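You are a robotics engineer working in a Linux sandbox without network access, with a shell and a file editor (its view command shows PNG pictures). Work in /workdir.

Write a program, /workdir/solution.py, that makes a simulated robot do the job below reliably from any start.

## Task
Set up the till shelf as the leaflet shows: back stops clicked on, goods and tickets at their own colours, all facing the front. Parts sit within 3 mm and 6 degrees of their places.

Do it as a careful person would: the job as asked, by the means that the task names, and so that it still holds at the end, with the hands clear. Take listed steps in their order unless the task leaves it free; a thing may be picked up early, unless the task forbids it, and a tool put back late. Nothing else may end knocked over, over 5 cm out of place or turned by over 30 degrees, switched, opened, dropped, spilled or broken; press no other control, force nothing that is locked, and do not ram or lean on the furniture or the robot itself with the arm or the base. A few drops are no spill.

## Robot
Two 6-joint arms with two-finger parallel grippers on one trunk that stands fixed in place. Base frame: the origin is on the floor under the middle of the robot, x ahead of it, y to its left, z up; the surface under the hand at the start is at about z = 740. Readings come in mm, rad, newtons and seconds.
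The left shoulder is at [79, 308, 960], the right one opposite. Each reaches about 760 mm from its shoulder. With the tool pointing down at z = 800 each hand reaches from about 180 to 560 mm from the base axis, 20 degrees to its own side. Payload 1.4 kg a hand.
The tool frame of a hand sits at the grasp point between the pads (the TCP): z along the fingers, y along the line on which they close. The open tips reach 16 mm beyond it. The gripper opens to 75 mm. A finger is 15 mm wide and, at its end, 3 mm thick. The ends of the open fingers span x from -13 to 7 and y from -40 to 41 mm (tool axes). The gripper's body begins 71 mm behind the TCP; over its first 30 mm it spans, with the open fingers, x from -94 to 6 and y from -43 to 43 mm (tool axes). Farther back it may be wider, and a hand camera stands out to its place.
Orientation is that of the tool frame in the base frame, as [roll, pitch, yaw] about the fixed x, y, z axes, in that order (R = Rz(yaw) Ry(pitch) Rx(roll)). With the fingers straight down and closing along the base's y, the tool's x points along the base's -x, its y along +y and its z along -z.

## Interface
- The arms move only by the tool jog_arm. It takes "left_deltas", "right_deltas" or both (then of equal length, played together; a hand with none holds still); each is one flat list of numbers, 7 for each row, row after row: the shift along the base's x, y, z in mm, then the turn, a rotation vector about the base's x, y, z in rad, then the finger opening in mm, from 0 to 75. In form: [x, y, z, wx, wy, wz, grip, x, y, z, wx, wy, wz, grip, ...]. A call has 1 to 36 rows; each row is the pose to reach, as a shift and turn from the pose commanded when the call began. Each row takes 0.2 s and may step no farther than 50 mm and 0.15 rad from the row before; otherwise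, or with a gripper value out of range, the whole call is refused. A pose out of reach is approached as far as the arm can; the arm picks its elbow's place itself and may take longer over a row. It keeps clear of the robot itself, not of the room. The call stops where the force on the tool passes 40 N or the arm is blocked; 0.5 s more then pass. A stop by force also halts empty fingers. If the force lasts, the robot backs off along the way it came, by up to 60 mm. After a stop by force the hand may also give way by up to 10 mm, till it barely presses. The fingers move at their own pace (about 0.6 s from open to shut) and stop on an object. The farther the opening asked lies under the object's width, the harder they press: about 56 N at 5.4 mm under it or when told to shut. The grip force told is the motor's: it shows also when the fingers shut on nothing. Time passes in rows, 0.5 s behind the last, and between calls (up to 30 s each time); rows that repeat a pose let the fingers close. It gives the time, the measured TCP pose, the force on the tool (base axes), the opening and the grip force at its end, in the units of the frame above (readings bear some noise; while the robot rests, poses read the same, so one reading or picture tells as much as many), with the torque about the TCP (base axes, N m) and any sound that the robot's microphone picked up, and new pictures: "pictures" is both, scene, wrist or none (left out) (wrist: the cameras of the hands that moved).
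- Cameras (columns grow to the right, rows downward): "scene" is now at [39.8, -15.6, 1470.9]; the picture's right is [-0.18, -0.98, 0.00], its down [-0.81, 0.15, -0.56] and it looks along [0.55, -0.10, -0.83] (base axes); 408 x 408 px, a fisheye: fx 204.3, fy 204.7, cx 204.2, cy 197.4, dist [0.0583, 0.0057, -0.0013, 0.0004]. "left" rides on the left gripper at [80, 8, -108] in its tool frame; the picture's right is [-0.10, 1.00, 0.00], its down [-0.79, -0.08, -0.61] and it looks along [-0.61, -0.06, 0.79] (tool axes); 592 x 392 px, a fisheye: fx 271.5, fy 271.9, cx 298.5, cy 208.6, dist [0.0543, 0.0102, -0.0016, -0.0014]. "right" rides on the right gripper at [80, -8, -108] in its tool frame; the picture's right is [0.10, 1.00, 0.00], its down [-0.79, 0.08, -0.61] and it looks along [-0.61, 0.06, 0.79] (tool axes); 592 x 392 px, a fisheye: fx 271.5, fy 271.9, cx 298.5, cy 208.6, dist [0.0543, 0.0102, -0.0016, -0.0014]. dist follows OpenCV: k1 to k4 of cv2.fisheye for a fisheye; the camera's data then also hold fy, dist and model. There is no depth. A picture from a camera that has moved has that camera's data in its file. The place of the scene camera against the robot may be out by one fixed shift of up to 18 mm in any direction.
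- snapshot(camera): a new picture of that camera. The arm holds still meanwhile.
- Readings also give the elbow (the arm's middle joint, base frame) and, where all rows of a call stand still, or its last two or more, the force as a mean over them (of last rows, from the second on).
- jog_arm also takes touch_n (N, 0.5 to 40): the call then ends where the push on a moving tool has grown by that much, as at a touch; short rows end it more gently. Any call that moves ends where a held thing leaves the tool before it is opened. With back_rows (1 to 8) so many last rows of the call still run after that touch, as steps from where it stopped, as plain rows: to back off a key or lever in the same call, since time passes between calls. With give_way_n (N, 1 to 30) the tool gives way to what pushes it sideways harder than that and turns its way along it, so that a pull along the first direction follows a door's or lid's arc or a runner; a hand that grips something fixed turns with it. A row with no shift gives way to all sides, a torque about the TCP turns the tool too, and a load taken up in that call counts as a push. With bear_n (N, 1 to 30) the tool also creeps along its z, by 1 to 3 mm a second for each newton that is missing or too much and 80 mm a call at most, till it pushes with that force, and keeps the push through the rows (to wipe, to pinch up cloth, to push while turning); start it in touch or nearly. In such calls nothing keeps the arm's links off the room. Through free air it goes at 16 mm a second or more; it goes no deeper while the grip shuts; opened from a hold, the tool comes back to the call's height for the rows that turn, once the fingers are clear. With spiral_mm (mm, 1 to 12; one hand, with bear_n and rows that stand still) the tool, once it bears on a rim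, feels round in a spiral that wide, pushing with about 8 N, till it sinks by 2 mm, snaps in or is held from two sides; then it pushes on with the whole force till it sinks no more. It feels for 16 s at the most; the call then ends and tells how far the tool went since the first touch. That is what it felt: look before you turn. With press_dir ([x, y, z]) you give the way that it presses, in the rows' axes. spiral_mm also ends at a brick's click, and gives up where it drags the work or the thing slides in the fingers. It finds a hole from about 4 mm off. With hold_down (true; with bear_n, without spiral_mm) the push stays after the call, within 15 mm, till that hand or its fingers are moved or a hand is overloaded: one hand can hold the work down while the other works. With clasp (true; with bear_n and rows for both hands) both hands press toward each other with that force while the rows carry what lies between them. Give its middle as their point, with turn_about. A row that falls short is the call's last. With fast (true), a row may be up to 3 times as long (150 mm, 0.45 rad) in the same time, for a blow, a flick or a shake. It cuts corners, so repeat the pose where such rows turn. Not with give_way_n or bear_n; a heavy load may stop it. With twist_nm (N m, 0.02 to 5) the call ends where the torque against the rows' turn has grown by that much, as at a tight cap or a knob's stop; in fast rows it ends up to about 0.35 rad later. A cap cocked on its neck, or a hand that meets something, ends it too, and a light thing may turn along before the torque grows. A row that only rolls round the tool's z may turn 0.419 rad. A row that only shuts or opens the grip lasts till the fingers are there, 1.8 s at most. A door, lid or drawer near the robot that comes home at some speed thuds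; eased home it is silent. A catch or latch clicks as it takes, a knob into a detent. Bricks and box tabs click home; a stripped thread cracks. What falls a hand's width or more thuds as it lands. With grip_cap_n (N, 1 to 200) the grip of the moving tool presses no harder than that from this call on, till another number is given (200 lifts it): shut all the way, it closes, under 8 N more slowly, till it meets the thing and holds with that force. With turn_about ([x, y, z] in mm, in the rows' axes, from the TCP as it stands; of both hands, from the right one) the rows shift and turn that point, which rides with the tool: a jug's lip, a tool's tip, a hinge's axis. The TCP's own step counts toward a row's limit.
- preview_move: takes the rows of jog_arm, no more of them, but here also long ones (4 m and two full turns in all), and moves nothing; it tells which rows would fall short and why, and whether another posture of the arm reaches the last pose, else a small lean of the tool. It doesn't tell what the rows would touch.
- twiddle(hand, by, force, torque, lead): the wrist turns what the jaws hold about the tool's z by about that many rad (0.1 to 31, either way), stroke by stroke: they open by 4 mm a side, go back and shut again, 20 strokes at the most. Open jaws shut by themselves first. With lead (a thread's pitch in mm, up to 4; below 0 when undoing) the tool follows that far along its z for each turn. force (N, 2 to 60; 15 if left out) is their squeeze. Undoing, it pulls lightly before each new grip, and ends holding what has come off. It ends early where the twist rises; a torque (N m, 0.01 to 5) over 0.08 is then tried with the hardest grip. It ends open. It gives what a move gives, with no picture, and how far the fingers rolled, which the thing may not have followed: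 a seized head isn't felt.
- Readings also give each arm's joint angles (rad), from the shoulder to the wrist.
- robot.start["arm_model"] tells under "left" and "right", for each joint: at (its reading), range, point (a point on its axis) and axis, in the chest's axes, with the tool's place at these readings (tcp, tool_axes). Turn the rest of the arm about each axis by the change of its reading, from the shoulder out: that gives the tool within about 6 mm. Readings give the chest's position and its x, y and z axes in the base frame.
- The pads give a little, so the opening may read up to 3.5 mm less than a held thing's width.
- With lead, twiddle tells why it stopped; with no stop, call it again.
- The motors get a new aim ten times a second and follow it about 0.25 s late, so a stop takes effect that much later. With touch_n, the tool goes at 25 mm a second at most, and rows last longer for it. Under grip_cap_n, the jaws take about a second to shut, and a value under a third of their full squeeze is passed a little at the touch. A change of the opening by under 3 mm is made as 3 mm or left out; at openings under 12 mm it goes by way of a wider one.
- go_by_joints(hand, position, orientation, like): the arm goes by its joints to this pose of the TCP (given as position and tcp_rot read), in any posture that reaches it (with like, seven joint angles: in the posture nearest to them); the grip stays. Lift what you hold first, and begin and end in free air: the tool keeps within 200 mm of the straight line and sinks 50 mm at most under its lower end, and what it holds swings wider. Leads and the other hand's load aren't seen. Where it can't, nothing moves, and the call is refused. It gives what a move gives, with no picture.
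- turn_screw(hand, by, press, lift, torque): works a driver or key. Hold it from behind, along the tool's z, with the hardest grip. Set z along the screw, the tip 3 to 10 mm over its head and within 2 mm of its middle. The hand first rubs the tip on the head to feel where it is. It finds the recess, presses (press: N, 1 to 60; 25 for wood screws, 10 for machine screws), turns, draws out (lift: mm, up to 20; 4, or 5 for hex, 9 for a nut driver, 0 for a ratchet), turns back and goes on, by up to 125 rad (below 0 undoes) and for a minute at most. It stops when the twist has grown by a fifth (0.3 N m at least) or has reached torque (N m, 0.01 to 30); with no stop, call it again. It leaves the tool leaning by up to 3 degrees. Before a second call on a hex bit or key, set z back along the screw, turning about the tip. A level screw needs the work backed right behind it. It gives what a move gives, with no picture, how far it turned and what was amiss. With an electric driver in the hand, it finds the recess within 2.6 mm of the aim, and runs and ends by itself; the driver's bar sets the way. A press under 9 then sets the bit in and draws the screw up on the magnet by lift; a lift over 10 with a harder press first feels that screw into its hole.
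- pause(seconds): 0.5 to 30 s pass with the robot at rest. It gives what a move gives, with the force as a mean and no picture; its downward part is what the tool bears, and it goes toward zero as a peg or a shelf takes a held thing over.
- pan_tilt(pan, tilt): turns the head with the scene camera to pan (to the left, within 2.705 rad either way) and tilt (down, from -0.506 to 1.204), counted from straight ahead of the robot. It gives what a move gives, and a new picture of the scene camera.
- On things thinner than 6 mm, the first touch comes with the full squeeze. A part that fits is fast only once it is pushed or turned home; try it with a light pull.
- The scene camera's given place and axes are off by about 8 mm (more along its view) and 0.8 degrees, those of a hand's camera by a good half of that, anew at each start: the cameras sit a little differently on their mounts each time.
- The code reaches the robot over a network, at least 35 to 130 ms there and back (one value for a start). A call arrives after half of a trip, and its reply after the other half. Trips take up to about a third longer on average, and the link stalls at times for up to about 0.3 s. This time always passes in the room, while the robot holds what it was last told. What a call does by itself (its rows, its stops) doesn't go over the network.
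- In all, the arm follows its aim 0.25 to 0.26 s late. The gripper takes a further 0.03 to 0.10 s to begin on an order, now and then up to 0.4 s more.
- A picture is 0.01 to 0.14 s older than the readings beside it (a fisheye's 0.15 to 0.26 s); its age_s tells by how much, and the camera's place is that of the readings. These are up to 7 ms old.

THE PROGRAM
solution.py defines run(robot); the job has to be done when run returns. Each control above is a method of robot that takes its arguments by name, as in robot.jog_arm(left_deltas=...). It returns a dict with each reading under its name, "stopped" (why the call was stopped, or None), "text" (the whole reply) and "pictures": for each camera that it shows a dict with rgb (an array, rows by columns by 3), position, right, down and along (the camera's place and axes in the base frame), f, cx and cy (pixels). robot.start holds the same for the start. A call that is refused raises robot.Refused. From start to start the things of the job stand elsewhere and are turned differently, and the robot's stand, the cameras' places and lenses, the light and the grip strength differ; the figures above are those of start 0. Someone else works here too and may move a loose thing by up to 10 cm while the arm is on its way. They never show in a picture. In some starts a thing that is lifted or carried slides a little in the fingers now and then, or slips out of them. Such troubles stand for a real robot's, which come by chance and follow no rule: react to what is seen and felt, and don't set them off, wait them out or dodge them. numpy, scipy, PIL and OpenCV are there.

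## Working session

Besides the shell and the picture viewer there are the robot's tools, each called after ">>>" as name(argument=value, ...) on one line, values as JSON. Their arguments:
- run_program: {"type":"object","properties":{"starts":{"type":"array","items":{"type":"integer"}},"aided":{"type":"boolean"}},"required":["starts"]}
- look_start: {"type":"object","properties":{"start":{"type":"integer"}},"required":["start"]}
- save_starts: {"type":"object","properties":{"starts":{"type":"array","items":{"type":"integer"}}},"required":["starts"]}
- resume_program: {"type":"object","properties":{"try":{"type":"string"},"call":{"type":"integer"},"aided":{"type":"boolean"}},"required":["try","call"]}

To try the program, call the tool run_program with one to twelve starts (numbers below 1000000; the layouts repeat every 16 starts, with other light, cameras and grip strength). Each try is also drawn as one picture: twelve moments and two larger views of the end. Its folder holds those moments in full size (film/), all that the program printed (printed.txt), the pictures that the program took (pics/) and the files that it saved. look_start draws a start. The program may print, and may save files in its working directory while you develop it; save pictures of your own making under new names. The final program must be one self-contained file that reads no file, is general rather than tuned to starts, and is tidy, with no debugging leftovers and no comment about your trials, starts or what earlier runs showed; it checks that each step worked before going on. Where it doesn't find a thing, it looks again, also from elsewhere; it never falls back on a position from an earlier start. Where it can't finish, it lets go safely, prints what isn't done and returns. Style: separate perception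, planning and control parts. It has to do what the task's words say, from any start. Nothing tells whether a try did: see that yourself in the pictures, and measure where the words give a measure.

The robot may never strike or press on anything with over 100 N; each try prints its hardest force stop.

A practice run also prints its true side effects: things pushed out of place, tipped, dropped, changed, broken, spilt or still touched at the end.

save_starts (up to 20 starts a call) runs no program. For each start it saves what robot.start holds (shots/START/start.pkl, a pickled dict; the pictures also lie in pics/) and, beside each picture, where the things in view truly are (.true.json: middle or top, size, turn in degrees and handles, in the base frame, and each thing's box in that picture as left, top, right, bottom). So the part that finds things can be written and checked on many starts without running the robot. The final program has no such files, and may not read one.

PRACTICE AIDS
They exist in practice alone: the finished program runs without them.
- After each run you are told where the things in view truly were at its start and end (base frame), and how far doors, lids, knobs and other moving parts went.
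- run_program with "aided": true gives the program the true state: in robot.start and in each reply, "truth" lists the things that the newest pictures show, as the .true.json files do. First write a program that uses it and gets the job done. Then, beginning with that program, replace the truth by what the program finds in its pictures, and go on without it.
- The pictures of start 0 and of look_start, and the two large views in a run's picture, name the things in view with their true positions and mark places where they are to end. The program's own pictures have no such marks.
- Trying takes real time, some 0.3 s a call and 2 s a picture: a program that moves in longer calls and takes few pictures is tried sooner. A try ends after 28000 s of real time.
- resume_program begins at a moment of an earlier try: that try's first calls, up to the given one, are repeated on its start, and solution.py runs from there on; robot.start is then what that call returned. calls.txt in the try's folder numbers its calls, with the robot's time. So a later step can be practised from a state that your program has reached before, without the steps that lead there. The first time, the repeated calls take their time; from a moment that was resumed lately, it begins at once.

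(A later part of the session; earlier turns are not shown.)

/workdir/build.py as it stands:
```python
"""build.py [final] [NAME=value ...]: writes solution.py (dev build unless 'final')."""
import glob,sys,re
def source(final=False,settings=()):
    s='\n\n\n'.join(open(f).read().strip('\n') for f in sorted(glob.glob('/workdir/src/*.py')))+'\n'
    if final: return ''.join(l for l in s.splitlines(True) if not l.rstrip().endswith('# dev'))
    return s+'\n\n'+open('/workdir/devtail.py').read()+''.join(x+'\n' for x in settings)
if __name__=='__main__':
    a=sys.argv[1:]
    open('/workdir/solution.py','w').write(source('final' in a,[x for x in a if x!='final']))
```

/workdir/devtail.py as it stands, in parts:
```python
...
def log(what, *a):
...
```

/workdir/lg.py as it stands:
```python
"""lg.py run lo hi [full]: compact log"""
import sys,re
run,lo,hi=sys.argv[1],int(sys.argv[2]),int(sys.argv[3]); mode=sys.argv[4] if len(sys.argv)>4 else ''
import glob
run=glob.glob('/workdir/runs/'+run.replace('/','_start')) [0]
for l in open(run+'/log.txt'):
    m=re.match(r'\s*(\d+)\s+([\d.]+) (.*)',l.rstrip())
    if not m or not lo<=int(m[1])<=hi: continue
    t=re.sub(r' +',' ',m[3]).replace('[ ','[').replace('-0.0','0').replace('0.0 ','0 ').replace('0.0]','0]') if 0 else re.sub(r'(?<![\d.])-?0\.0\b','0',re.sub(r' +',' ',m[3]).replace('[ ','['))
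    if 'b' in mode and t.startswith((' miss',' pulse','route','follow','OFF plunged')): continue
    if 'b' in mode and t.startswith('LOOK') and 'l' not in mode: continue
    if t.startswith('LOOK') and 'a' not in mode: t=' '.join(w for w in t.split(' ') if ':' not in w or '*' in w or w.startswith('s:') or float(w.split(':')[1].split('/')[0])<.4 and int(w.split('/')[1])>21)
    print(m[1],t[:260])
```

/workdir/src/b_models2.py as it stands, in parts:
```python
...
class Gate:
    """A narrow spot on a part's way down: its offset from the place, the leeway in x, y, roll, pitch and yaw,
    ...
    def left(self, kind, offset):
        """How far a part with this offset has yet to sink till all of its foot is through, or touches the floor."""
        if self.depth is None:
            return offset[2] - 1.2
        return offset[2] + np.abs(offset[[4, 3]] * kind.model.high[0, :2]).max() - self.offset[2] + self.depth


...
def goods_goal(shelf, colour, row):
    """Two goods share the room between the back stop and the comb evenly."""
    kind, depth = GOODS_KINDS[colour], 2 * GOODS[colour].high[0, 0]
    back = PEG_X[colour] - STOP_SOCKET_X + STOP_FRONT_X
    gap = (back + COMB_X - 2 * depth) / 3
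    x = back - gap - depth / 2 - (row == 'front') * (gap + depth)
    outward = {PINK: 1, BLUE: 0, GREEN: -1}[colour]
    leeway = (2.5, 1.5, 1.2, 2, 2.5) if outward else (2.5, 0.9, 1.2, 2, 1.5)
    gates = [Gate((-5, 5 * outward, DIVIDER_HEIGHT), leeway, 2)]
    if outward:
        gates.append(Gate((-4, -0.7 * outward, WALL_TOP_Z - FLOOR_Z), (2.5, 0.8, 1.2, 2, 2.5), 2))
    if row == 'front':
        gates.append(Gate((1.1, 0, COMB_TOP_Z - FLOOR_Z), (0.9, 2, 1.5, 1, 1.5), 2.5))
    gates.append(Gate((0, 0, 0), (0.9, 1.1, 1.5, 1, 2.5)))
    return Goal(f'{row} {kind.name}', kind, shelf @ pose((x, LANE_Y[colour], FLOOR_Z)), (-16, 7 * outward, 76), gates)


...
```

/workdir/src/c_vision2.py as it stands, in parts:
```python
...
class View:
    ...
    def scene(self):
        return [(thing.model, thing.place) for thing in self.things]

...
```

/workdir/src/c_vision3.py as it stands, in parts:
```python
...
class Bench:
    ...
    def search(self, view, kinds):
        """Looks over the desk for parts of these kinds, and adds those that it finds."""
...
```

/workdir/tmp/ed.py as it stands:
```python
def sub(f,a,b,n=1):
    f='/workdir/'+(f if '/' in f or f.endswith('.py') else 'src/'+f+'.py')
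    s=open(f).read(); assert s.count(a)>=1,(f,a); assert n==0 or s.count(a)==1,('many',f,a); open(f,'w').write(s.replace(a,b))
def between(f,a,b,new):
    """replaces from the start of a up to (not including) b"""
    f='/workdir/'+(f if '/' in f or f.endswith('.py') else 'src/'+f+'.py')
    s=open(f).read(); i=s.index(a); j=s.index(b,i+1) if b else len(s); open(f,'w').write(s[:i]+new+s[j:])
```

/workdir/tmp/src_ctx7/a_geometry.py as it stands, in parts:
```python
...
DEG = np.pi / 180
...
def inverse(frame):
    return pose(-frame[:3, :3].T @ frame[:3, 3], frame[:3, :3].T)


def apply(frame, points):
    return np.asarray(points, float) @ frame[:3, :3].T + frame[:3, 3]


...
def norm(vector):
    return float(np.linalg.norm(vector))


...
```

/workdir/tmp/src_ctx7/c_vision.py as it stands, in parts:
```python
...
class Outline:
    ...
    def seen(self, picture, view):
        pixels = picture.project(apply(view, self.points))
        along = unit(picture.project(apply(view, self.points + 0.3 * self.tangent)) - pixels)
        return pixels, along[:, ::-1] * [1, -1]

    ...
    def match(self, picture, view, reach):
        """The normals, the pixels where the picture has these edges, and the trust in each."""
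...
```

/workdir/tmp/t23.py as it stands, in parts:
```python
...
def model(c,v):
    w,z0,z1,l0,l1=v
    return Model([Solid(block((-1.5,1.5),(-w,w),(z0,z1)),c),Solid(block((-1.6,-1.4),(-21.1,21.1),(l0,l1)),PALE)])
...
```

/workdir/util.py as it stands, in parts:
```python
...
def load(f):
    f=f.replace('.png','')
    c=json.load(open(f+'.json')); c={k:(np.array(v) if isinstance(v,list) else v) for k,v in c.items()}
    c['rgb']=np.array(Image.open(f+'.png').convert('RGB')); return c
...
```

```bash
cd /workdir; tmp/ev.sh 028 2>&1 | cut -c1-420; cat tmp/fin.py; cat tmp/ev.sh
```

```text
== 028_start52
30 left right divider [-0.1 0.4 0.0] [2.7 0.0 0.1] 
57 left left divider [-0.1 -0.3 0.0] [-2.4 -0.0 -0.1] 
163 mouth [-5.0 -0.9 55.0] ['', '']
191 SOUGHT green bottle [-5.6 0.9 0.0] [-0.0 -0.0 -30.1] support 0.37 -> 0.88
262 mouth [-5.0 0.4 55.0] ['', '']
445 left blue ticket [0.2 0.2 0.0] [0.0 -2.9 -0.1] 
445 SETBACK the blue ticket has not stayed in its place
474 left blue ticket [0.3 0.1 0.0] [0.1 -3.5 -0.2] 
474 SETBACK the blue ticket has not stayed in its place
498 left blue ticket [0.0 0.4 0.0] [0.0 -1.0 -0.2] 
521 left green ticket [-0.1 0.1 0.0] [0.0 0.2 -0.1] 
551 left pink ticket [0.2 -0.3 0.0] [0.1 -3.6 -0.2] 
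551 SETBACK the pink ticket has not stayed in its place
574 left pink ticket [0.0 0.2 0.0] [0.0 -0.7 -0.2] 
576 left pink ticket [0.2 0.6 -0.0] [0.0 -2.5 -0.3] 
576 SETBACK the pink ticket has not stayed in its place
597 left pink ticket [0.1 -0.4 0.0] [0.1 -1.7 -0.2] 
599 left pink ticket [0.4 0.9 0.0] [-0.0 -5.0 -0.3] 
599 SETBACK the pink ticket has not stayed in its place
617 left pink ticket [-0.4 0.1 0.0] [-0.0 3.4 -0.1] 
617 SETBACK the pink ticket has not stayed in its place
642 left pink ticket [-0.2 -0.3 0.0] [0.1 2.1 -0.2] 
644 left pink ticket [-0.1 -0.2 -0.0] [0.1 0.3 -0.2] 
646 left green ticket [-0.1 0.0 0.0] [-0.0 0.5 -0.0] 
648 left blue ticket [-0.0 0.4 0.0] [0.0 -0.5 -0.2] 
== 028_start54
29 left right divider [-0.2 0.2 0.0] [3.9 0.0 -0.0] 
55 left left divider [0.1 -0.3 0.0] [-2.1 -0.0 0.0] 
152 mouth [-5.0 -3.7 55.0] ['', '']
247 mouth [-5.0 2.6 55.0] ['', '']
420 left blue ticket [0.0 0.3 -0.0] [0.0 -0.6 -0.1] 
437 left green ticket [-0.4 -0.2 0.0] [0.0 4.4 -0.1] 
437 SETBACK the green ticket has not stayed in its place
459 left green ticket [-0.2 -0.4 0.0] [0.0 2.7 -0.1] 
459 SETBACK the green ticket has not stayed in its place
483 left green ticket [0.3 -0.2 0.0] [0.1 -3.8 -0.1] 
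483 SETBACK the green ticket has not stayed in its place
508 left pink ticket [-0.4 0.2 0.0] [-0.0 4.8 0.0] 
508 SETBACK the pink ticket has not stayed in its place
532 left pink ticket [-0.2 0.3 0.0] [-0.0 2.4 -0.0] 
555 left green ticket [-0.0 0.1 0.0] [-0.0 -0.1 0.0] 
558 left pink ticket [-0.4 0.2 0.0] [-0.0 3.9 -0.1] 
558 SETBACK the pink ticket has not stayed in its place
582 left pink ticket [-0.2 0.2 -0.0] [0.0 1.7 -0.2] 
584 left pink ticket [-0.2 0.0 0.0] [0.0 2.5 -0.2] 
584 SETBACK the pink ticket has not stayed in its place
595 SOUGHT pink ticket [0.3 -0.0 -0.3] [-0.0 1.4 0.1] support 0.88 -> 0.87
605 left pink ticket [0.0 -0.0 -0.0] [0.0 -0.7 -0.1] 
607 left pink ticket [-0.0 -0.2 0.0] [0.0 -0.1 0.0] 
609 left green ticket [-0.0 0.1 0.0] [-0.0 0.1 0.1] 
611 left blue ticket [0.0 0.2 -0.0] [0.0 -1.5 -0.1] 
== 028_start58
31 left right divider [-0.2 0.2 0.0] [3.1 0.1 0.0] 
54 left left divider [-0.0 -0.2 0.0] [-2.5 -0.0 -0.0] 
142 mouth [-5.0 -5.1 55.0] ['', '']
182 SOUGHT blue box [0.0 -0.2 1.8] [-0.4 -0.8 -0.3] support 0.81 -> 0.92
219 SOUGHT pink bottle [-0.2 -0.2 0.1] [0.0 -0.0 -42.0] support 0.52 -> 0.77
262 mouth [-5.0 1.6 55.0] ['', '']
583 left blue ticket [0.0 0.3 -0.0] [0.0 -0.9 -0.2] 
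601 left green ticket [-0.1 -0.2 0.0] [0.1 -0.3 -0.2] 
623 left pink ticket [0.0 0.1 -0.0] [-0.0 -1.4 0.0] 
625 left pink ticket [0.2 -0.4 0.0] [0.1 -3.5 -0.2] 
625 SETBACK the pink ticket has not stayed in its place
649 left pink ticket [0.0 0.2 -0.0] [0.0 -1.4 0.0] 
651 left pink ticket [-0.0 -0.0 -0.0] [-0.0 -0.6 0.1] 
653 left green ticket [-0.0 -0.2 -0.0] [0.0 -0.7 -0.1] 
655 left blue ticket [0.1 0.3 -0.0] [-0.0 -1.6 -0.1] 
== 028_start67
30 left right divider [0.0 0.2 0.0] [2.6 0.1 -0.0] 
50 left left divider [-0.2 -0.3 -0.0] [-2.3 -0.1 -0.1] 
147 mouth [-5.0 -2.8 55.0] ['', '']
237 mouth [-5.0 0.5 55.0] ['', '']
376 left blue ticket [0.0 -0.1 -0.0] [0.1 -0.5 -0.2] 
400 left green ticket [-0.1 0.4 0.0] [-0.1 1.3 0.0] 
423 left pink ticket [-0.0 0.4 -0.0] [-0.0 -0.2 -0.0] 
425 left pink ticket [0.1 0.4 -0.0] [0.1 -2.0 -0.2] 
427 left green ticket [-0.1 0.3 0.0] [-0.1 0.9 0.1] 
429 left blue ticket [0.0 -0.1 -0.0] [0.1 -1.3 -0.2] 
028_start52 
028_start54 
028_start58 
028_start67 
"""fin.py NNN: last truth of each part against its place (aided runs)"""
import sys,glob,pickle,numpy as np
G={'shelf divider':[(0,49),(0,-35)],'back stop':[(40.5,76.9),(12.5,7),(16.4,-69.9)],'bubble mix bottle':[(2.8,76.9),(-48.5,76.9)],'cotton bud box':[(-18.2,7),(-55.5,7)],'hand gel bottle':[(-15.3,-69.9),(-54.5,-69.9)],'pink price ticket':[(-92.3,76.9)],'blue price ticket':[(-92.3,7)],'green price ticket':[(-92.3,-69.9)]}
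for run in sorted(glob.glob('/workdir/runs/%s_start*'%sys.argv[1])):
    L=pickle.load(open(run+'/log.pkl','rb')); last={}; o=None
    for e in L:
        if e[0]=='truth' and e[2]:
            for t in e[2]:
                if t['name']=='till shelf': o=np.array(t['centre'][:2])+(6,0)
            for t in e[2]:
                for i,g in enumerate(G.get(t['name'],[])):
                    d=np.array(t['centre'][:2])-(o if o is not None else 0)-g
                    if np.abs(d).max()<12: last[t['name'].replace(' price','').split()[0][:4]+t['name'].split()[-1][:1]+str(i)]='%.1f,%.1f y%d t%d'%(*d,t['yaw']+90,t['tilt'])+('!' if np.hypot(*d)>2.4 or abs(t['yaw']+90)>4 or t['tilt']>5 else '')
    print(run.split('/')[-1],' | '.join(k+' '+v for k,v in last.items()))
#!/bin/bash
for d in /workdir/runs/$1_start*; do echo "== $(basename $d)"; grep -E "RETRY|SETBACK|!!|SOUGHT|mouth|OFF again|OFF left.*(ticket|divider)|Error" $d/log.txt | grep -v "heard: snap" | sed -E 's/ +/ /g; s/\[ /[/g; s/T err \[[^]]*\] //g; s/yaw [-0-9/]+ //g; s/OFF //' | cut -d' ' -f2,4- | grep -vE "SOUGHT.*\[-?0\.. -?0\.. -?0\..\] \[-?0\.. -?0\.. -?0\..\]" | cut -c1-170; done
python /workdir/tmp/fin.py $1
```

View /workdir/runs/028_start54/film.png

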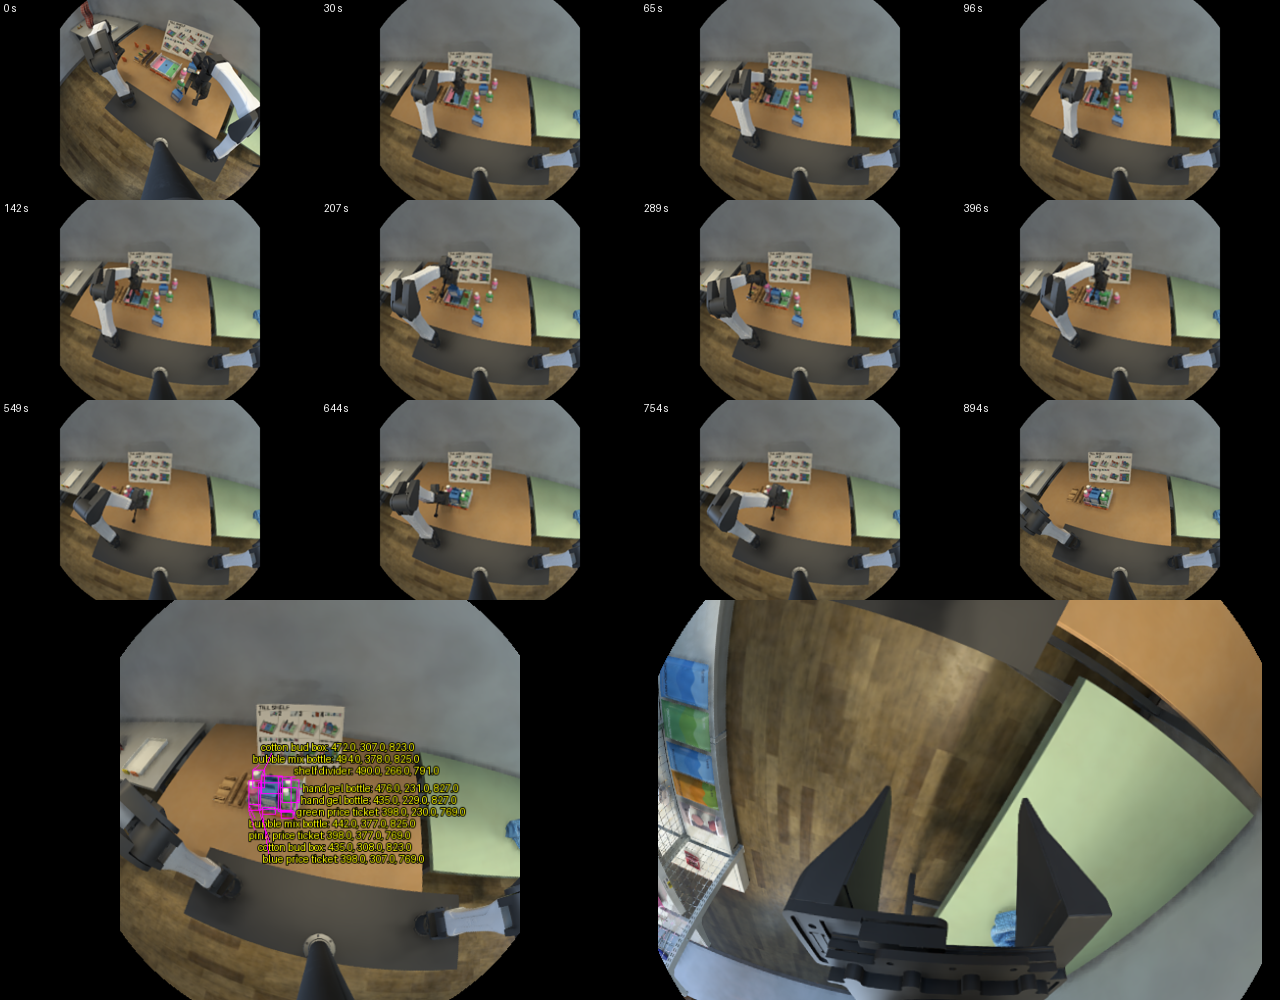

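```bash
cd /workdir && for s in 58 52; do echo == $s; python lg.py 028/$s 255 590 b | grep -v "ticket\|^[0-9]* grip" | cut -c1-130 | sed 's/OFF //' | head -70; done
```

```text
== 58
256 PLAN blue box [600.0 120.0 740.0] yaw -4 -> front blue box [449.0 298.0] left tilt 30 yaw 0 cost 8.0
262 mouth [-5.0 1.6 55.0] ['', '']
270 lined front blue box [-2.6 1.7 60.5] [-0.2 -0.1 0]
272 seen front blue box [-9.5 1.4 43.4] [-0.3 2.6 0]
282 lined front blue box [2.5 0.6 18.1] [-0.3 0.1 0.1]
284 seen front blue box [-0.9 0.5 4.9] [-0.4 1.6 0.1]
312 lined front blue box [0.6 -0.3 4.9] [-0.8 1.3 0.5]
314 seen front blue box [-0.5 -0.2 1.3] [-0.7 1.9 0.5]
316 seen front blue box [-0.3 0 1.3] [-0.7 2.0 0.4]
318 seen front blue box [-0.4 0.3 1.3] [-0.6 2.2 0.3]
346 lined front blue box [1.1 0.7 6.6] [-0.8 1.5 -0.1]
348 seen front blue box [-0.6 0.7 1.3] [-0.7 2.3 -0.2]
350 seen front blue box [-0.4 0.9 1.3] [-0.8 2.3 -0.1]
352 seen front blue box [-0.3 1.1 1.3] [-0.7 2.4 -0.1]
380 lined front blue box [0.4 0.3 6.1] [-1.0 2.0 -0.3]
382 seen front blue box [-0.5 0.4 1.5] [-1.0 2.6 -0.3]
384 seen front blue box [-0.3 0.6 1.5] [-1.0 2.6 -0.3]
386 seen front blue box [-0.2 0.8 1.5] [-1.0 2.6 -0.3]
415 lined front blue box [2.4 0.5 4.7] [-0.5 0.1 0.4]
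417 seen front blue box [0.4 0.7 0.7] [-0.5 0.8 0.3]
419 seated front blue box [0.5 0.8 0.9] [-0.5 0.9 0.3]
422 left front blue box [0.3 0.9 0] [0 0 0]
422 PLAN green bottle [335.0 151.0 740.0] yaw -40 -> front green bottle [449.0 221.0] left tilt 20 yaw 0 cost 4.3
424 PLAN green bottle [337.0 151.0 740.0] yaw -36 -> front green bottle [449.0 221.0] left tilt 20 yaw 0 cost 4.3
433 lined front green bottle [-5.1 -5.3 59.3] [-0.1 0.4 -0.3]
435 seen front green bottle [-11.2 -2.6 43.3] [0.7 2.8 -0.1]
438 lined front green bottle [-4.8 0.7 47.7] [-0.1 0.9 0.7]
440 seen front green bottle [-10.6 1.9 34.2] [0.3 3.1 0.7]
469 lined front green bottle [1.6 0.4 17.1] [-0.2 0.5 0.2]
471 seen front green bottle [-1.1 1.0 4.2] [0 1.9 0.2]
497 lined front green bottle [2.2 -0.7 5.2] [-0.3 1.2 1.3]
499 seen front green bottle [-0.4 -0.1 0.1] [-0.1 1.9 1.4]
501 seated front green bottle [-0.4 -0.1 0.3] [-0.1 1.9 1.3]
504 left front green bottle [-0.5 0.1 0] [0 0 1.1]
504 PLAN pink bottle [520.0 74.0 739.0] yaw -16 -> front pink bottle [457.0 367.0] left tilt 20 yaw 0 cost 1.4
506 PLAN pink bottle [520.0 74.0 739.0] yaw -16 -> front pink bottle [457.0 367.0] left tilt 20 yaw 0 cost 1.4
517 lined front pink bottle [-5.3 5.4 59.8] [0 0.4 0.3]
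519 seen front pink bottle [-10.8 4.4 45.6] [-0.5 2.7 0.4]
522 lined front pink bottle [-0.5 0.2 52.1] [-0.3 0.7 -0.9]
524 seen front pink bottle [-7.7 -1.1 34.7] [-0.9 3.4 -0.7]
527 lined front pink bottle [2.3 1.3 17.4] [0 0.2 0.2]
529 seen front pink bottle [-1.9 0.3 4.1] [-0.4 2.0 0.1]
555 lined front pink bottle [2.1 0.5 5.3] [-0.4 1.1 -0.3]
557 seen front pink bottle [-0.4 -0.1 0.3] [-0.6 1.8 -0.3]
559 seated front pink bottle [-0.4 -0.1 0.5] [-0.6 1.8 -0.4]
562 left front pink bottle [0.2 -0.3 0] [0 0 -0.1]
== 52
256 PLAN blue box [410.0 -359.0 740.0] yaw -24 -> front blue box [489.0 -62.0] right tilt 25 yaw 0 cost 6.5
262 mouth [-5.0 0.4 55.0] ['', '']
265 lined front blue box [-3.6 1.3 60.6] [-0.3 -0.9 -0.1]
267 seen front blue box [-7.6 -0.8 46.6] [-1.1 0.7 -0.1]
275 lined front blue box [2.6 0.9 19.2] [0 0 0]
277 seen front blue box [-0.6 -0.8 1.3] [-0.7 1.5 0.1]
299 lined front blue box [1.3 0.8 5.5] [-0.5 1.0 -0.3]
301 seen front blue box [-0.5 0.1 1.0] [-0.7 1.7 -0.4]
303 seated front blue box [-0.3 0.2 1.0] [-0.6 1.7 -0.5]
306 left front blue box [0 1.1 0] [0 0 -0.5]
306 PLAN green bottle [427.0 -246.0 740.0] yaw 27 -> front green bottle [489.0 -139.0] right tilt 20 yaw 0 cost 4.3
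308 PLAN green bottle [428.0 -245.0 740.0] yaw 27 -> front green bottle [489.0 -139.0] right tilt 20 yaw 0 cost 4.3
318 lined front green bottle [-2.8 -3.6 60.5] [0.2 -0.4 0.1]
320 seen front green bottle [-8.0 -5.3 44.9] [-0.5 1.6 0.2]
322 lined front green bottle [-4.0 0.8 48.8] [0.7 1.1 -0.9]
324 seen front green bottle [-9.8 -0.9 32.5] [0 3.2 -0.9]
332 lined front green bottle [2.8 -0.9 19.0] [0 0.3 -0.1]
334 seen front green bottle [-1.2 -1.8 2.8] [-0.4 1.9 -0.1]
358 lined front green bottle [1.4 1.1 4.7] [0.2 1.4 -1.8]
360 seen front green bottle [-0.2 0.5 0.4] [0 1.8 -1.8]
362 seated front green bottle [-0.3 0.5 0.5] [0 1.8 -1.8]
365 left front green bottle [-0.3 0.7 0] [0 0 -2.2]
365 PLAN pink bottle [544.0 -225.0 740.0] yaw -14 -> front pink bottle [496.0 7.0] right tilt 30 yaw 0 cost 2.8
367 PLAN pink bottle [544.0 -225.0 740.0] yaw -16 -> front pink bottle [496.0 7.0] right tilt 30 yaw 0 cost 2.8
379 lined front pink bottle [-1.7 7.3 61.8] [0.6 0.5 0.7]
381 seen front pink bottle [-5.5 4.6 45.0] [-0.5 2.1 0.6]
386 lined front pink bottle [-3.6 0.1 48.0] [-0.2 0.2 -0.5]
388 seen front pink bottle [-7.6 -2.3 33.7] [-1.1 1.8 -0.3]
409 lined front pink bottle [1.7 1.3 17.3] [-0.1 0.4 -0.5]
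411 seen front pink bottle [-1.5 -0.9 2.1] [-1.0 1.6 -0.7]
418 lined front pink bottle [0.6 0.8 3.8] [0 0.4 -1.6]
420 seen front pink bottle [-0.6 0.1 -0.3] [-0.3 0.7 -1.6]
422 seated front pink bottle [-0.6 0 -0.1] [-0.3 0.7 -1.6]
425 left front pink bottle [-0.3 -0.2 0] [0 0 -2.7]
```

```bash
cd /workdir && cat > tmp/t33.py <<'E'
import sys; sys.path.insert(0,'/workdir')
from dev import *
import re
rows=[]
for run in sorted(glob.glob('/workdir/runs/02[4-9]*')+glob.glob('/workdir/runs/03*')):
    try: L=pickle.load(open(run+'/log.pkl','rb'))
    except Exception: continue
    lk={e[1]:e for e in L if e[0]=='look'}; sends={e[1]:e for e in L if e[0]=='send'}
    seated=None; seen={}
    for l in open(run+'/log.txt'):
        m=re.match(r'\s*(\d+)\s+[\d.]+ OFF (\w+) (\w+) ticket \[([^\]]*)\] \[([^\]]*)\]',l)
        if not m: continue
        v=np.array((m[4]+' '+m[5]).split(),float); n=int(m[1])
        if m[2]=='seated': seated=(n,m[3],v)
        if m[2]=='left' and seated and seated[1]==m[3] and n-seated[0]<=3:
            e=lk[seated[0]]; hold=apply(inverse(e[10]),(-5.4,0,16)); tilt=np.arccos(-inverse(e[10])[2,2])/DEG
            seen[m[3]]=seen.get(m[3],0)+1
            s=sends.get(seated[0]-1)
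            rows.append((run[-11:],n,m[3],seen[m[3]],*seated[2],hold[0],hold[2],tilt,v[4],*(s[6] if s else (0,0,0))))
            seated=None
print('run n col k | x y z roll pitch yaw | holdx holdz tilt | lean | F')
for r in sorted(rows,key=lambda r:r[13]): 
    if r[0]>='027' or len(sys.argv)>1: print('%s %4d %-5s %d | %4.1f %4.1f %4.1f %4.1f %4.1f %4.1f | %3.1f %4.1f %2.0f | %4.1f | %4.1f %4.1f %4.1f'%r)
A=np.array([r[3:] for r in rows]); y=A[:,10]
print(len(A),'frac>2.3',np.mean(abs(y)>2.3))
for i,n in enumerate('k x y z roll pitch yaw holdx holdz tilt lean fx fy fz'.split()): print(n,'%.2f %.2f'%(np.corrcoef(A[:,i],y)[0,1],np.corrcoef(A[:,i],abs(y))[0,1]),end=' | ')
E
python tmp/t33.py
```

```text
run n col k | x y z roll pitch yaw | holdx holdz tilt | lean | F
027_start17  400 pink  1 |  0.2  0.2  6.8  0.8 -0.7 -0.0 | 4.6 27.3 39 | -4.6 | -3.2 -0.4  4.0
028_start54  483 green 3 |  0.2 -0.2  0.3  0.2 -0.4 -0.0 | 2.6 27.0 41 | -3.8 |  0.7 -0.9  0.6
028_start52  551 pink  1 | -1.0 -0.2 -0.2  0.3 -0.3 -0.1 | 2.5 26.1 38 | -3.6 | -0.1 -0.5  0.4
028_start52  474 blue  2 | -0.1  0.0  1.9 -0.0  0.3  0.0 | 3.4 28.9 39 | -3.5 |  0.5 -1.0  0.9
028_start52  445 blue  1 | -0.5  0.4  0.5  0.3 -0.0 -0.0 | 2.6 29.5 39 | -2.9 |  1.0 -1.3 -0.1
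028_start52  597 pink  3 | -0.7 -0.2 -0.1  0.1 -0.2 -0.1 | 2.5 28.0 39 | -1.7 |  0.7 -0.9 -0.2
027_start38  987 pink  1 | -1.5  0.5  0.3 -0.1  0.2  0.2 | 2.3 26.8 37 | -1.5 | -2.5 -1.0  3.6
028_start58  623 pink  1 | -0.3  0.3  0.9 -0.2 -0.1 -0.1 | 2.1 26.3 38 | -1.4 |  1.2  0.1 -0.2
028_start58  649 pink  2 |  0.2  0.2  0.3  0.0 -0.5  0.0 | 2.6 28.0 40 | -1.4 |  0.5 -0.1 -0.4
028_start52  498 blue  3 | -0.6  0.5  0.1  0.3  0.0 -0.1 | 2.0 28.6 38 | -1.0 |  0.2 -1.1 -0.1
028_start58  583 blue  1 | -0.5  0.2  0.4 -0.2 -0.2  0.3 | 2.1 28.9 38 | -0.9 |  0.6 -0.6 -1.9
028_start52  574 pink  2 |  0.3  0.4  1.0  0.0  0.2  0.2 | 2.6 28.2 39 | -0.7 |  0.0 -0.4 -0.1
028_start54  605 pink  4 |  0.5 -0.1  0.6  0.2 -0.2 -0.1 | 1.3 29.3 43 | -0.7 | -0.4  0.4 -0.4
027_start17  420 pink  2 |  0.1  0.2  2.2  0.2  0.2 -0.0 | 3.4 28.5 39 | -0.6 | -0.3  0.1 -0.1
028_start54  420 blue  1 | -0.1  0.4 -0.1 -0.0  0.2  0.1 | 1.3 27.0 37 | -0.6 |  1.3 -0.9 -0.3
028_start67  376 blue  1 | -0.1 -0.2  1.1  0.2 -0.2 -0.1 | 3.8 28.2 39 | -0.5 |  0.9  0.5  0.2
028_start58  601 green 1 |  0.3 -0.2  0.7  0.3 -0.2 -0.0 | 2.7 28.1 38 | -0.3 |  0.7 -0.7 -0.6
028_start67  423 pink  1 |  0.1  0.5  0.7 -0.1  0.2 -0.1 | 1.7 28.7 38 | -0.2 | -0.1 -0.5 -0.3
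028_start54  555 green 4 |  0.3  0.1 -0.0 -0.0 -0.0  0.2 | 3.6 28.3 39 | -0.1 |  0.6 -1.1 -1.1
027_start17  382 green 1 |  0.2 -0.3  0.0  0.1  0.1 -0.2 | 3.8 28.0 48 | -0.0 |  1.2 -2.2  0.1
027_start38  453 blue  1 | -0.3  0.4  0.8  0.0 -0.1 -0.0 | 3.8 28.6 38 |  0.2 |  0.2  0.3  1.2
028_start52  521 green 1 | -0.1  0.3  0.4  1.4 -0.4  0.3 | 2.1 29.3 43 |  0.2 |  0.0  0.0  0.0
027_start17  361 blue  1 |  0.1  0.4 -0.1 -0.0 -0.1 -0.1 | 4.3 28.1 39 |  0.3 |  0.2  0.1  0.0
027_start38  472 green 1 |  0.2 -0.1 -0.0  0.1  0.0 -0.1 | 2.9 29.0 38 |  0.8 | -0.2 -0.7 -0.4
028_start67  400 green 1 |  0.5  0.3 -0.1 -0.3  0.2  0.0 | 2.4 28.9 38 |  1.3 |  0.2 -1.7  0.7
028_start54  582 pink  3 |  0.4  0.5  0.2 -0.0 -0.4  0.3 | -0.9 28.3 39 |  1.7 | -0.1 -0.1  0.2
028_start52  642 pink  5 |  0.0 -0.3  0.8  0.0 -0.0  0.0 | 2.1 27.2 42 |  2.1 | -0.3  0.4  0.2
028_start54  532 pink  2 |  0.3  0.2  0.3 -0.2 -0.2 -0.1 | 1.7 27.8 42 |  2.4 |  1.1  0.5  0.4
028_start54  459 green 2 |  0.7 -0.4  0.0  0.1 -0.6 -0.2 | 1.5 25.9 42 |  2.7 |  0.2 -0.4 -0.7
028_start52  617 pink  4 | -0.7  0.5  1.9  0.7  0.2  0.5 | 3.1 27.9 38 |  3.4 |  0.0  0.0  0.0
028_start54  437 green 1 | -0.2 -0.1  0.1  0.0 -0.0  0.0 | 2.6 27.7 38 |  4.4 |  0.6 -0.8 -0.6
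028_start54  508 pink  1 | -0.4  0.4  0.0 -0.1 -0.1  0.2 | 3.1 26.8 38 |  4.8 |  0.3 -0.9 -0.3
41 frac>2.3 0.24390243902439024
k 0.12 0.14 | x 0.12 -0.15 | y 0.06 -0.16 | z -0.35 0.30 | roll -0.13 0.09 | pitch 0.15 -0.25 | yaw 0.16 0.06 | holdx -0.21 0.00 | holdz -0.10 -0.36 | tilt 0.09 -0.06 | lean 1.00 0.00 | fx 0.17 -0.02 | fy 0.13 -0.11 | fz -0.27 0.11 | 
```

```bash
cd /workdir && cat > tmp/t34.py <<'E'
import re,glob,ast,numpy as np
for f in sorted(glob.glob('/workdir/runs/0*/log.txt')):
    if f.split('/')[-2][:3] < '018': continue
    S=None; out=[]; last=None; n=0
    for l in open(f):
        if 'survey' in l and S is None: S=ast.literal_eval(l[l.index("[('"):])
        m=re.search(r'^\s*(\d+).*PLAN (\w+ \w+) \[([^\]]*)\]',l)
        if m: last=m
        if ' grip 0.0' in l and last and 'ticket' not in last[2] and S:
            p=np.array(last[3].split(),float); d=min(np.hypot(s[1]-p[0],s[2]-p[1]) for s in S if s[0]==last[2]) if any(s[0]==last[2] for s in S) else -1
            if p[2]<745: out.append('%d'%d)
            last=None
    if out: print(f.split('/')[-2],' '.join(out))
E
python tmp/t34.py
```

```text
018_start0 2 193 2 4 8 12 4 7 8 12
018_start1 2 3 220 3 4 4 5 2 2 8
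018_start5 2 4 264 306 4 2 32 3 5 5
022_start35 4 3 16 8 5 4 7
022_start37 9 7 6 8 5 12 6 5
022_start38 5 1 2 118 2 1 2 1
022_start46 5 274 6 274 7 0 6 5 5 7 3
024_start32 2 187 5 2 1 1 3 4 4 1
024_start37 3 6 8 23 2 22 1 7 2 0 1
024_start41 1 249 2 4 5 3 4 5 2 1
027_start17 2 160 4 1 2 1 1 5 2 5
027_start35 3 332 3 3 8 5 8 9 4 5
027_start38 3 4 5 31 2 3 5 298 1 1
028_start52 4 3 12 3 7 13 10 10 3 2
028_start54 5 7 58 4 3 6 7 2 4 3
028_start58 4 85 1 2 3 2 0 2 1 1
028_start67 2 245 5 2 3 5 2 2 4 2
```

```bash
cd /workdir && for s in 028_start67 027_start17 028_start54 028_start58; do grep -E "survey|PLAN back" runs/$s/log.txt | sed -E 's/ +/ /g; s/\(.(divider|[a-z]+ ticket)., [-0-9]+, [-0-9]+\), //g' | cut -c1-330; echo; done
```

```text
 8 8.5 survey [521.9 -50.9] -1.4 [('green bottle', 418, -228), ('green bottle', 540, -346), ('pink bottle', 676, -366), ('pink bottle', 524, -268), ('blue box', 624, -242), ('back stop', 547, 366), ('back stop', 460, 322), ('back stop', 402, 240), ('blue box', 417, -332)]
 50 65.0 PLAN back stop [545.0 364.0 740.0] yaw 20 -> desk [350.0 0.0] left tilt 20 yaw 0 cost 82.0
 52 70.9 PLAN back stop [545.0 364.0 740.0] yaw 21 -> desk [350.0 0.0] left tilt 20 yaw 0 cost 82.0
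 68 92.3 PLAN back stop [349.0 -0.0 740.0] yaw -2 -> back stop of the green lane [ 537.0 -121.0] right tilt 15 yaw 0 cost 25.8
 71 103.5 PLAN back stop [349.0 -1.0 740.0] yaw -2 -> back stop of the green lane [ 537.0 -121.0] right tilt 20 yaw 0 cost 16.3
 73 106.9 PLAN back stop [349.0 -0.0 740.0] yaw -2 -> back stop of the green lane [ 537.0 -121.0] right tilt 20 yaw 0 cost 16.3
 90 132.0 PLAN back stop [457.0 316.0 740.0] yaw 7 -> back stop of the blue lane [535.0 -44.0] left tilt 45 yaw 0 cost 28.6
 93 140.7 PLAN back stop [458.0 317.0 740.0] yaw 8 -> back stop of the blue lane [535.0 -44.0] left tilt 45 yaw 0 cost 22.6
 115 170.1 PLAN back stop [402.0 237.0 740.0] yaw -18 -> back stop of the pink lane [564.0 25.0] left tilt 40 yaw 0 cost 19.6
 117 173.7 PLAN back stop [401.0 238.0 740.0] yaw -18 -> back stop of the pink lane [564.0 25.0] left tilt 40 yaw 0 cost 19.6

 5 5.5 survey [ 526.1 -108.5] 0.4 [('green bottle', 526, -422), ('green bottle', 394, -288), ('pink bottle', 552, -322), ('pink bottle', 680, -378), ('blue box', 434, -417), ('blue box', 704, -200), ('back stop', 675, 169), ('back stop', 346, 200), ('back stop', 500, 273)]
 51 63.9 PLAN back stop [499.0 275.0 740.0] yaw -16 -> desk [350.0 40.0] left tilt 15 yaw 0 cost 79.5
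 54 77.7 PLAN back stop [499.0 275.0 740.0] yaw -16 -> desk [ 350.0 -120.0] left tilt 20 yaw 0 cost 78.5
 56 82.3 PLAN back stop [498.0 275.0 740.0] yaw -16 -> desk [350.0 40.0] left tilt 20 yaw 0 cost 78.5
 72 101.6 PLAN back stop [349.0 41.0 740.0] yaw 2 -> back stop of the green lane [ 543.0 -178.0] right tilt 20 yaw 0 cost 22.9
 75 114.0 PLAN back stop [349.0 40.0 740.0] yaw 2 -> back stop of the green lane [ 543.0 -178.0] right tilt 20 yaw 0 cost 17.0
 97 142.9 PLAN back stop [346.0 204.0 740.0] yaw 30 -> back stop of the blue lane [ 539.0 -101.0] right tilt 35 yaw 0 cost 23.0
 99 148.2 PLAN back stop [346.0 204.0 740.0] yaw 31 -> back stop of the blue lane [ 539.0 -101.0] right tilt 35 yaw 0 cost 22.2
 123 181.0 PLAN back stop [672.0 168.0 740.0] yaw -15 -> back stop of the pink lane [566.0 -31.0] left tilt 45 yaw 0 cost 30.7
 126 190.8 PLAN back stop [674.0 169.0 740.0] yaw -15 -> back stop of the pink lane [566.0 -31.0] left tilt 45 yaw 0 cost 24.8

 5 5.8 survey [499.3 304.0] -0.4 [('green bottle', 394, 109), ('green bottle', 526, 37), ('pink bottle', 682, 10), ('pink bottle', 496, 140), ('blue box', 598, 102), ('blue box', 302, 90), ('back stop', 618, 590), ('back stop', 586, 712), ('back stop', 370, 682)]
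 55 69.2 PLAN back stop [370.0 682.0 740.0] yaw 15 -> back stop of the green lane [515.0 234.0] left tilt 20 yaw 0 cost 16.2
 57 75.4 PLAN back stop [365.0 680.0 740.0] yaw 17 -> back stop of the green lane [515.0 234.0] left tilt 20 yaw 0 cost 16.2
 74 99.2 PLAN back stop [578.0 710.0 740.0] yaw -9 -> desk [430.0 680.0] left tilt 55 yaw 0 cost 96.2
 76 104.5 PLAN back stop [579.0 710.0 740.0] yaw -7 -> desk [430.0 680.0] left tilt 55 yaw 0 cost 94.1
 92 122.0 PLAN back stop [429.0 681.0 740.0] yaw 1 -> back stop of the blue lane [512.0 311.0] left tilt 20 yaw 0 cost 16.2
 94 125.0 PLAN back stop [428.0 681.0 740.0] yaw 1 -> back stop of the blue lane [512.0 311.0] left tilt 20 yaw 0 cost 16.2
 117 154.9 PLAN back stop [615.0 587.0 740.0] yaw 2 -> back stop of the pink lane [540.0 381.0] left tilt 40 yaw 0 cost 19.6
 119 158.5 PLAN back stop [615.0 587.0 740.0] yaw 2 -> back stop of the pink lane [540.0 381.0] left tilt 40 yaw 0 cost 19.6

 8 8.9 survey [504.2 289.8] -1.0 [('green bottle', 336, 150), ('green bottle', 500, -12), ('pink bottle', 630, -16), ('pink bottle', 520, 75), ('blue box', 602, 121), ('blue box', 418, 104), ('back stop', 652, 679), ('back stop', 370, 645), ('back stop', 322, 653)]
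 54 67.7 PLAN back stop [654.0 676.0 740.0] yaw -3 -> desk [350.0 560.0] left tilt 65 yaw 0 cost 112.1
 56 75.1 PLAN back stop [655.0 676.0 740.0] yaw -4 -> desk [350.0 560.0] left tilt 65 yaw 0 cost 113.0
 71 94.2 PLAN back stop [349.0 563.0 740.0] yaw -3 -> back stop of the green lane [519.0 220.0] left tilt 20 yaw 0 cost 16.2
 73 98.0 PLAN back stop [348.0 562.0 740.0] yaw -10 -> back stop of the green lane [519.0 220.0] left tilt 20 yaw 0 cost 16.2
 92 125.0 PLAN back stop [372.0 646.0 740.0] yaw 0 -> back stop of the blue lane [517.0 297.0] left tilt 20 yaw 0 cost 16.2
 94 129.5 PLAN back stop [371.0 646.0 740.0] yaw 2 -> back stop of the blue lane [517.0 297.0] left tilt 20 yaw 0 cost 16.2
 113 156.5 PLAN back stop [320.0 654.0 740.0] yaw -33 -> back stop of the pink lane [546.0 366.0] left tilt 20 yaw 0 cost 17.1
 115 160.7 PLAN back stop [320.0 653.0 740.0] yaw -33 -> back stop of the pink lane [546.0 366.0] left tilt 20 yaw 0 cost 17.1
```

```bash
cd /workdir && python - <<'E'
import json,glob,pickle
f=sorted(glob.glob('shots/*/pics/*scene.true.json')+glob.glob('shots/*/*scene.true.json'))[:1]; print(f)
d=json.load(open(f[0])); 
for t in (d if isinstance(d,list) else d.get('things',d)): 
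    if t['name'] in('till shelf','back stop','cotton bud box') or 'rack' in t['name'] or 'leaf' in t['name']: print(t)
print(set(t['name'] for t in d))
for r in sorted(glob.glob('runs/02[2-7]*')):
    try: L=pickle.load(open(r+'/log.pkl','rb'))
    except Exception: continue
    s=[]
    for e in L:
        if e[0]=='truth' and e[2]:
            for t in e[2]:
                if t['name']=='till shelf':
                    k=(*t['centre'],t['yaw'])
                    if not s or s[-1][1]!=k: s.append((e[1],k))
    print(r,s[:7])
E
```

```text
['shots/0/pics/000_scene.true.json']
{'name': 'cotton bud box', 'centre': [637.0, -256.0, 799.0], 'size': [77.0, 36.0, 118.0], 'yaw': -115.0, 'tilt': 0, 'foot_top_z': [740.0, 858.0], 'box': [222, 156, 242, 182]}
{'name': 'cotton bud box', 'centre': [435.0, -390.0, 799.0], 'size': [77.0, 36.0, 118.0], 'yaw': -98.0, 'tilt': 0, 'foot_top_z': [740.0, 858.0], 'box': [262, 203, 274, 212]}
{'name': 'back stop', 'centre': [443.0, 295.0, 774.0], 'size': [40.0, 23.0, 68.0], 'yaw': -82.0, 'tilt': 0, 'foot_top_z': [740.0, 808.0], 'box': [103, 224, 118, 235]}
{'name': 'back stop', 'centre': [540.0, 312.0, 774.0], 'size': [40.0, 23.0, 68.0], 'yaw': -81.0, 'tilt': 0, 'foot_top_z': [740.0, 808.0], 'box': [101, 204, 116, 215]}
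{'name': 'back stop', 'centre': [727.0, 272.0, 774.0], 'size': [40.0, 23.0, 68.0], 'yaw': -95.0, 'tilt': 0, 'foot_top_z': [740.0, 808.0], 'box': [113, 169, 126, 180]}
{'name': 'till shelf', 'centre': [534.0, -50.0, 774.0], 'size': [214.0, 185.0, 69.0], 'yaw': -90.0, 'tilt': 0, 'foot_top_z': [740.0, 809.0], 'box': [163, 172, 220, 223]}Traceback (most recent call last):
  File "<stdin>", line 6, in <module>
  File "<stdin>", line 6, in <genexpr>
TypeError: string indices must be integers, not 'str'
```

```bash
cd /workdir && python - <<'E'
import json,glob,pickle
d=json.load(open('shots/0/pics/000_scene.true.json')); print(list(d)); print(set(t['name'] for t in d['things']))
for r in sorted(glob.glob('runs/02[2-7]*')):
    try: L=pickle.load(open(r+'/log.pkl','rb'))
    except Exception: continue
    s=[]
    for e in L:
        if e[0]=='truth' and e[2]:
            for t in e[2]:
                if t['name']=='till shelf':
                    k=(*t['centre'],t['yaw'])
                    if not s or s[-1][1]!=k: s.append((e[1],k))
    print(r,s[:6])
E
```

```text
['time_s', 'things']
{'till shelf', 'hand gel bottle', 'back stop', 'bubble mix bottle', 'blue price ticket', 'cotton bud box', 'shelf divider', 'pink price ticket', 'green price ticket'}
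runs/022_start32 [(7, (534.0, -50.0, 774.0, -90.0))]
runs/022_start35 [(7, (534.0, -50.0, 774.0, -90.0))]
runs/022_start37 [(7, (484.0, 300.0, 774.0, -90.0)), (4147, (485.0, 300.0, 774.0, -90.0)), (6208, (486.0, 300.0, 774.0, -90.0))]
runs/022_start38 [(7, (484.0, 300.0, 774.0, -90.0))]
runs/022_start41 [(13, (534.0, -50.0, 774.0, -90.0))]
runs/022_start46 [(7, (534.0, -100.0, 774.0, -90.0))]
runs/023_start35 [(7, (534.0, -50.0, 774.0, -90.0))]
runs/024_start32 [(7, (534.0, -50.0, 774.0, -90.0))]
runs/024_start37 [(10, (484.0, 300.0, 774.0, -90.0))]
runs/024_start41 [(10, (534.0, -50.0, 774.0, -90.0))]
runs/025_start1 [(7, (534.0, -100.0, 774.0, -90.0))]
runs/025_start32 [(10, (534.0, -50.0, 774.0, -90.0)), (374, (535.0, -50.0, 774.0, -90.0))]
runs/025_start37 [(10, (484.0, 300.0, 774.0, -90.0)), (232, (485.0, 300.0, 774.0, -90.0))]
runs/026_start1 [(7, (534.0, -100.0, 774.0, -90.0))]
runs/026_start32 [(10, (534.0, -50.0, 774.0, -90.0))]
runs/026_start37 [(13, (484.0, 300.0, 774.0, -90.0))]
runs/027_start17 [(7, (534.0, -100.0, 774.0, -90.0))]
runs/027_start35 [(7, (534.0, -50.0, 774.0, -90.0))]
runs/027_start38 [(13, (484.0, 300.0, 774.0, -90.0)), (604, (485.0, 300.0, 774.0, -90.0))]
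```

```bash
cd /workdir && cat > tmp/t35.py <<'E'
import glob,pickle,numpy as np
for r in sorted(glob.glob('runs/0[12]*')):
    try: L=pickle.load(open(r+'/log.pkl','rb'))
    except Exception: continue
    known=[]; out=[]
    for e in L:
        if e[0]=='truth' and e[2]:
            for t in e[2]:
                if 'ticket' in t['name'] or 'shelf' in t['name'] or abs(t['foot_top_z'][0]-740)>1: continue
                c=np.array(t['centre'][:2])
                if not any(n==t['name'] and np.linalg.norm(c-p)<6 for n,p,_ in known):
                    known.append((t['name'],c,e[1]))
    for name,cnt in (('back stop',3),('cotton bud box',2),('hand gel bottle',2),('bubble mix bottle',2)):
        k=[(c,p.astype(int).tolist()) for n,p,c in known if n==name]
        if len(k)>cnt: out.append((name,k))
    if known: print(r,out)
E
python tmp/t35.py | cut -c1-400
```

```text
Traceback (most recent call last):
  File "/workdir/tmp/t35.py", line 7, in <module>
    if e[0]=='truth' and e[2]:
       ~^^^
KeyError: 0
```

```bash
cd /workdir && sed -i "s/if e\[0\]=='truth' and e\[2\]/if isinstance(e,tuple) and e[0]=='truth' and e[2]/" tmp/t35.py && python tmp/t35.py | cut -c1-400
```

```text
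runs/020_start16 []
runs/020_start21 []
runs/022_start32 []
runs/022_start35 []
runs/022_start37 [('cotton bud box', [(7, [655, 231]), (7, [481, 22]), (3791, [294, 85])])]
runs/022_start38 [('back stop', [(7, [354, 675]), (7, [604, 584]), (7, [567, 706]), (275, [329, 563])]), ('cotton bud box', [(7, [593, 100]), (7, [296, 85]), (666, [390, 90]), (734, [384, 87]), (776, [393, 83]), (844, [387, 80]), (946, [394, 77]), (1326, [382, 93]), (1948, [390, -22]), (1956, [384, -22])])]
runs/022_start41 []
runs/022_start46 [('back stop', [(7, [441, 268]), (7, [505, 255]), (7, [625, 241]), (67, [364, 4])])]
runs/023_start35 []
runs/024_start32 [('back stop', [(7, [443, 295]), (7, [540, 312]), (7, [727, 272]), (80, [379, 117])])]
runs/024_start37 [('back stop', [(10, [332, 690]), (10, [605, 558]), (10, [647, 643]), (104, [343, 707])]), ('cotton bud box', [(10, [655, 231]), (10, [481, 22]), (298, [501, 31])])]
runs/024_start41 [('back stop', [(10, [474, 364]), (10, [524, 324]), (10, [723, 198]), (75, [373, 123])])]
runs/025_start1 []
runs/025_start32 []
runs/025_start37 []
runs/026_start1 []
runs/026_start32 []
runs/026_start37 []
runs/027_start17 [('back stop', [(7, [363, 213]), (7, [516, 283]), (7, [689, 176]), (67, [364, 49])])]
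runs/027_start35 [('back stop', [(7, [468, 316]), (7, [413, 235]), (7, [553, 365]), (69, [352, -89])]), ('cotton bud box', [(7, [646, -242]), (7, [441, -332]), (169, [612, -241]), (414, [628, -248])])]
runs/027_start38 [('back stop', [(13, [354, 675]), (13, [604, 584]), (13, [567, 706]), (111, [390, 682])])]
```

```bash
cd /workdir && python - <<'E'
import sys; sys.path.insert(0,'tmp')
from ed import *
sub('src/b_models2.py','''        if self.depth is None:
            return offset[2] - 1.2
        return offset[2] + np.abs(offset[[4, 3]] * kind.model.high[0, :2]).max() - self.offset[2] + self.depth
''','''        slant = np.abs(offset[[4, 3]] * kind.model.high[0, :2]).max()
        if self.depth is None:
            return offset[2] - min(slant, 1.0) - 1.0
        return offset[2] + slant - self.offset[2] + self.depth
''')
sub('src/b_models2.py',"gates.append(Gate((0, 0, 0), (0.9, 1.1, 1.5, 1, 2.5)))","gates.append(Gate((0, 0, 0), (3.0 if row == 'front' else 0.9, 1.1, 1.5, 1.6, 2.5)))")
sub('devtail.py','> 4200','> 7000')
E
python build.py
```

```text
(no output)
```

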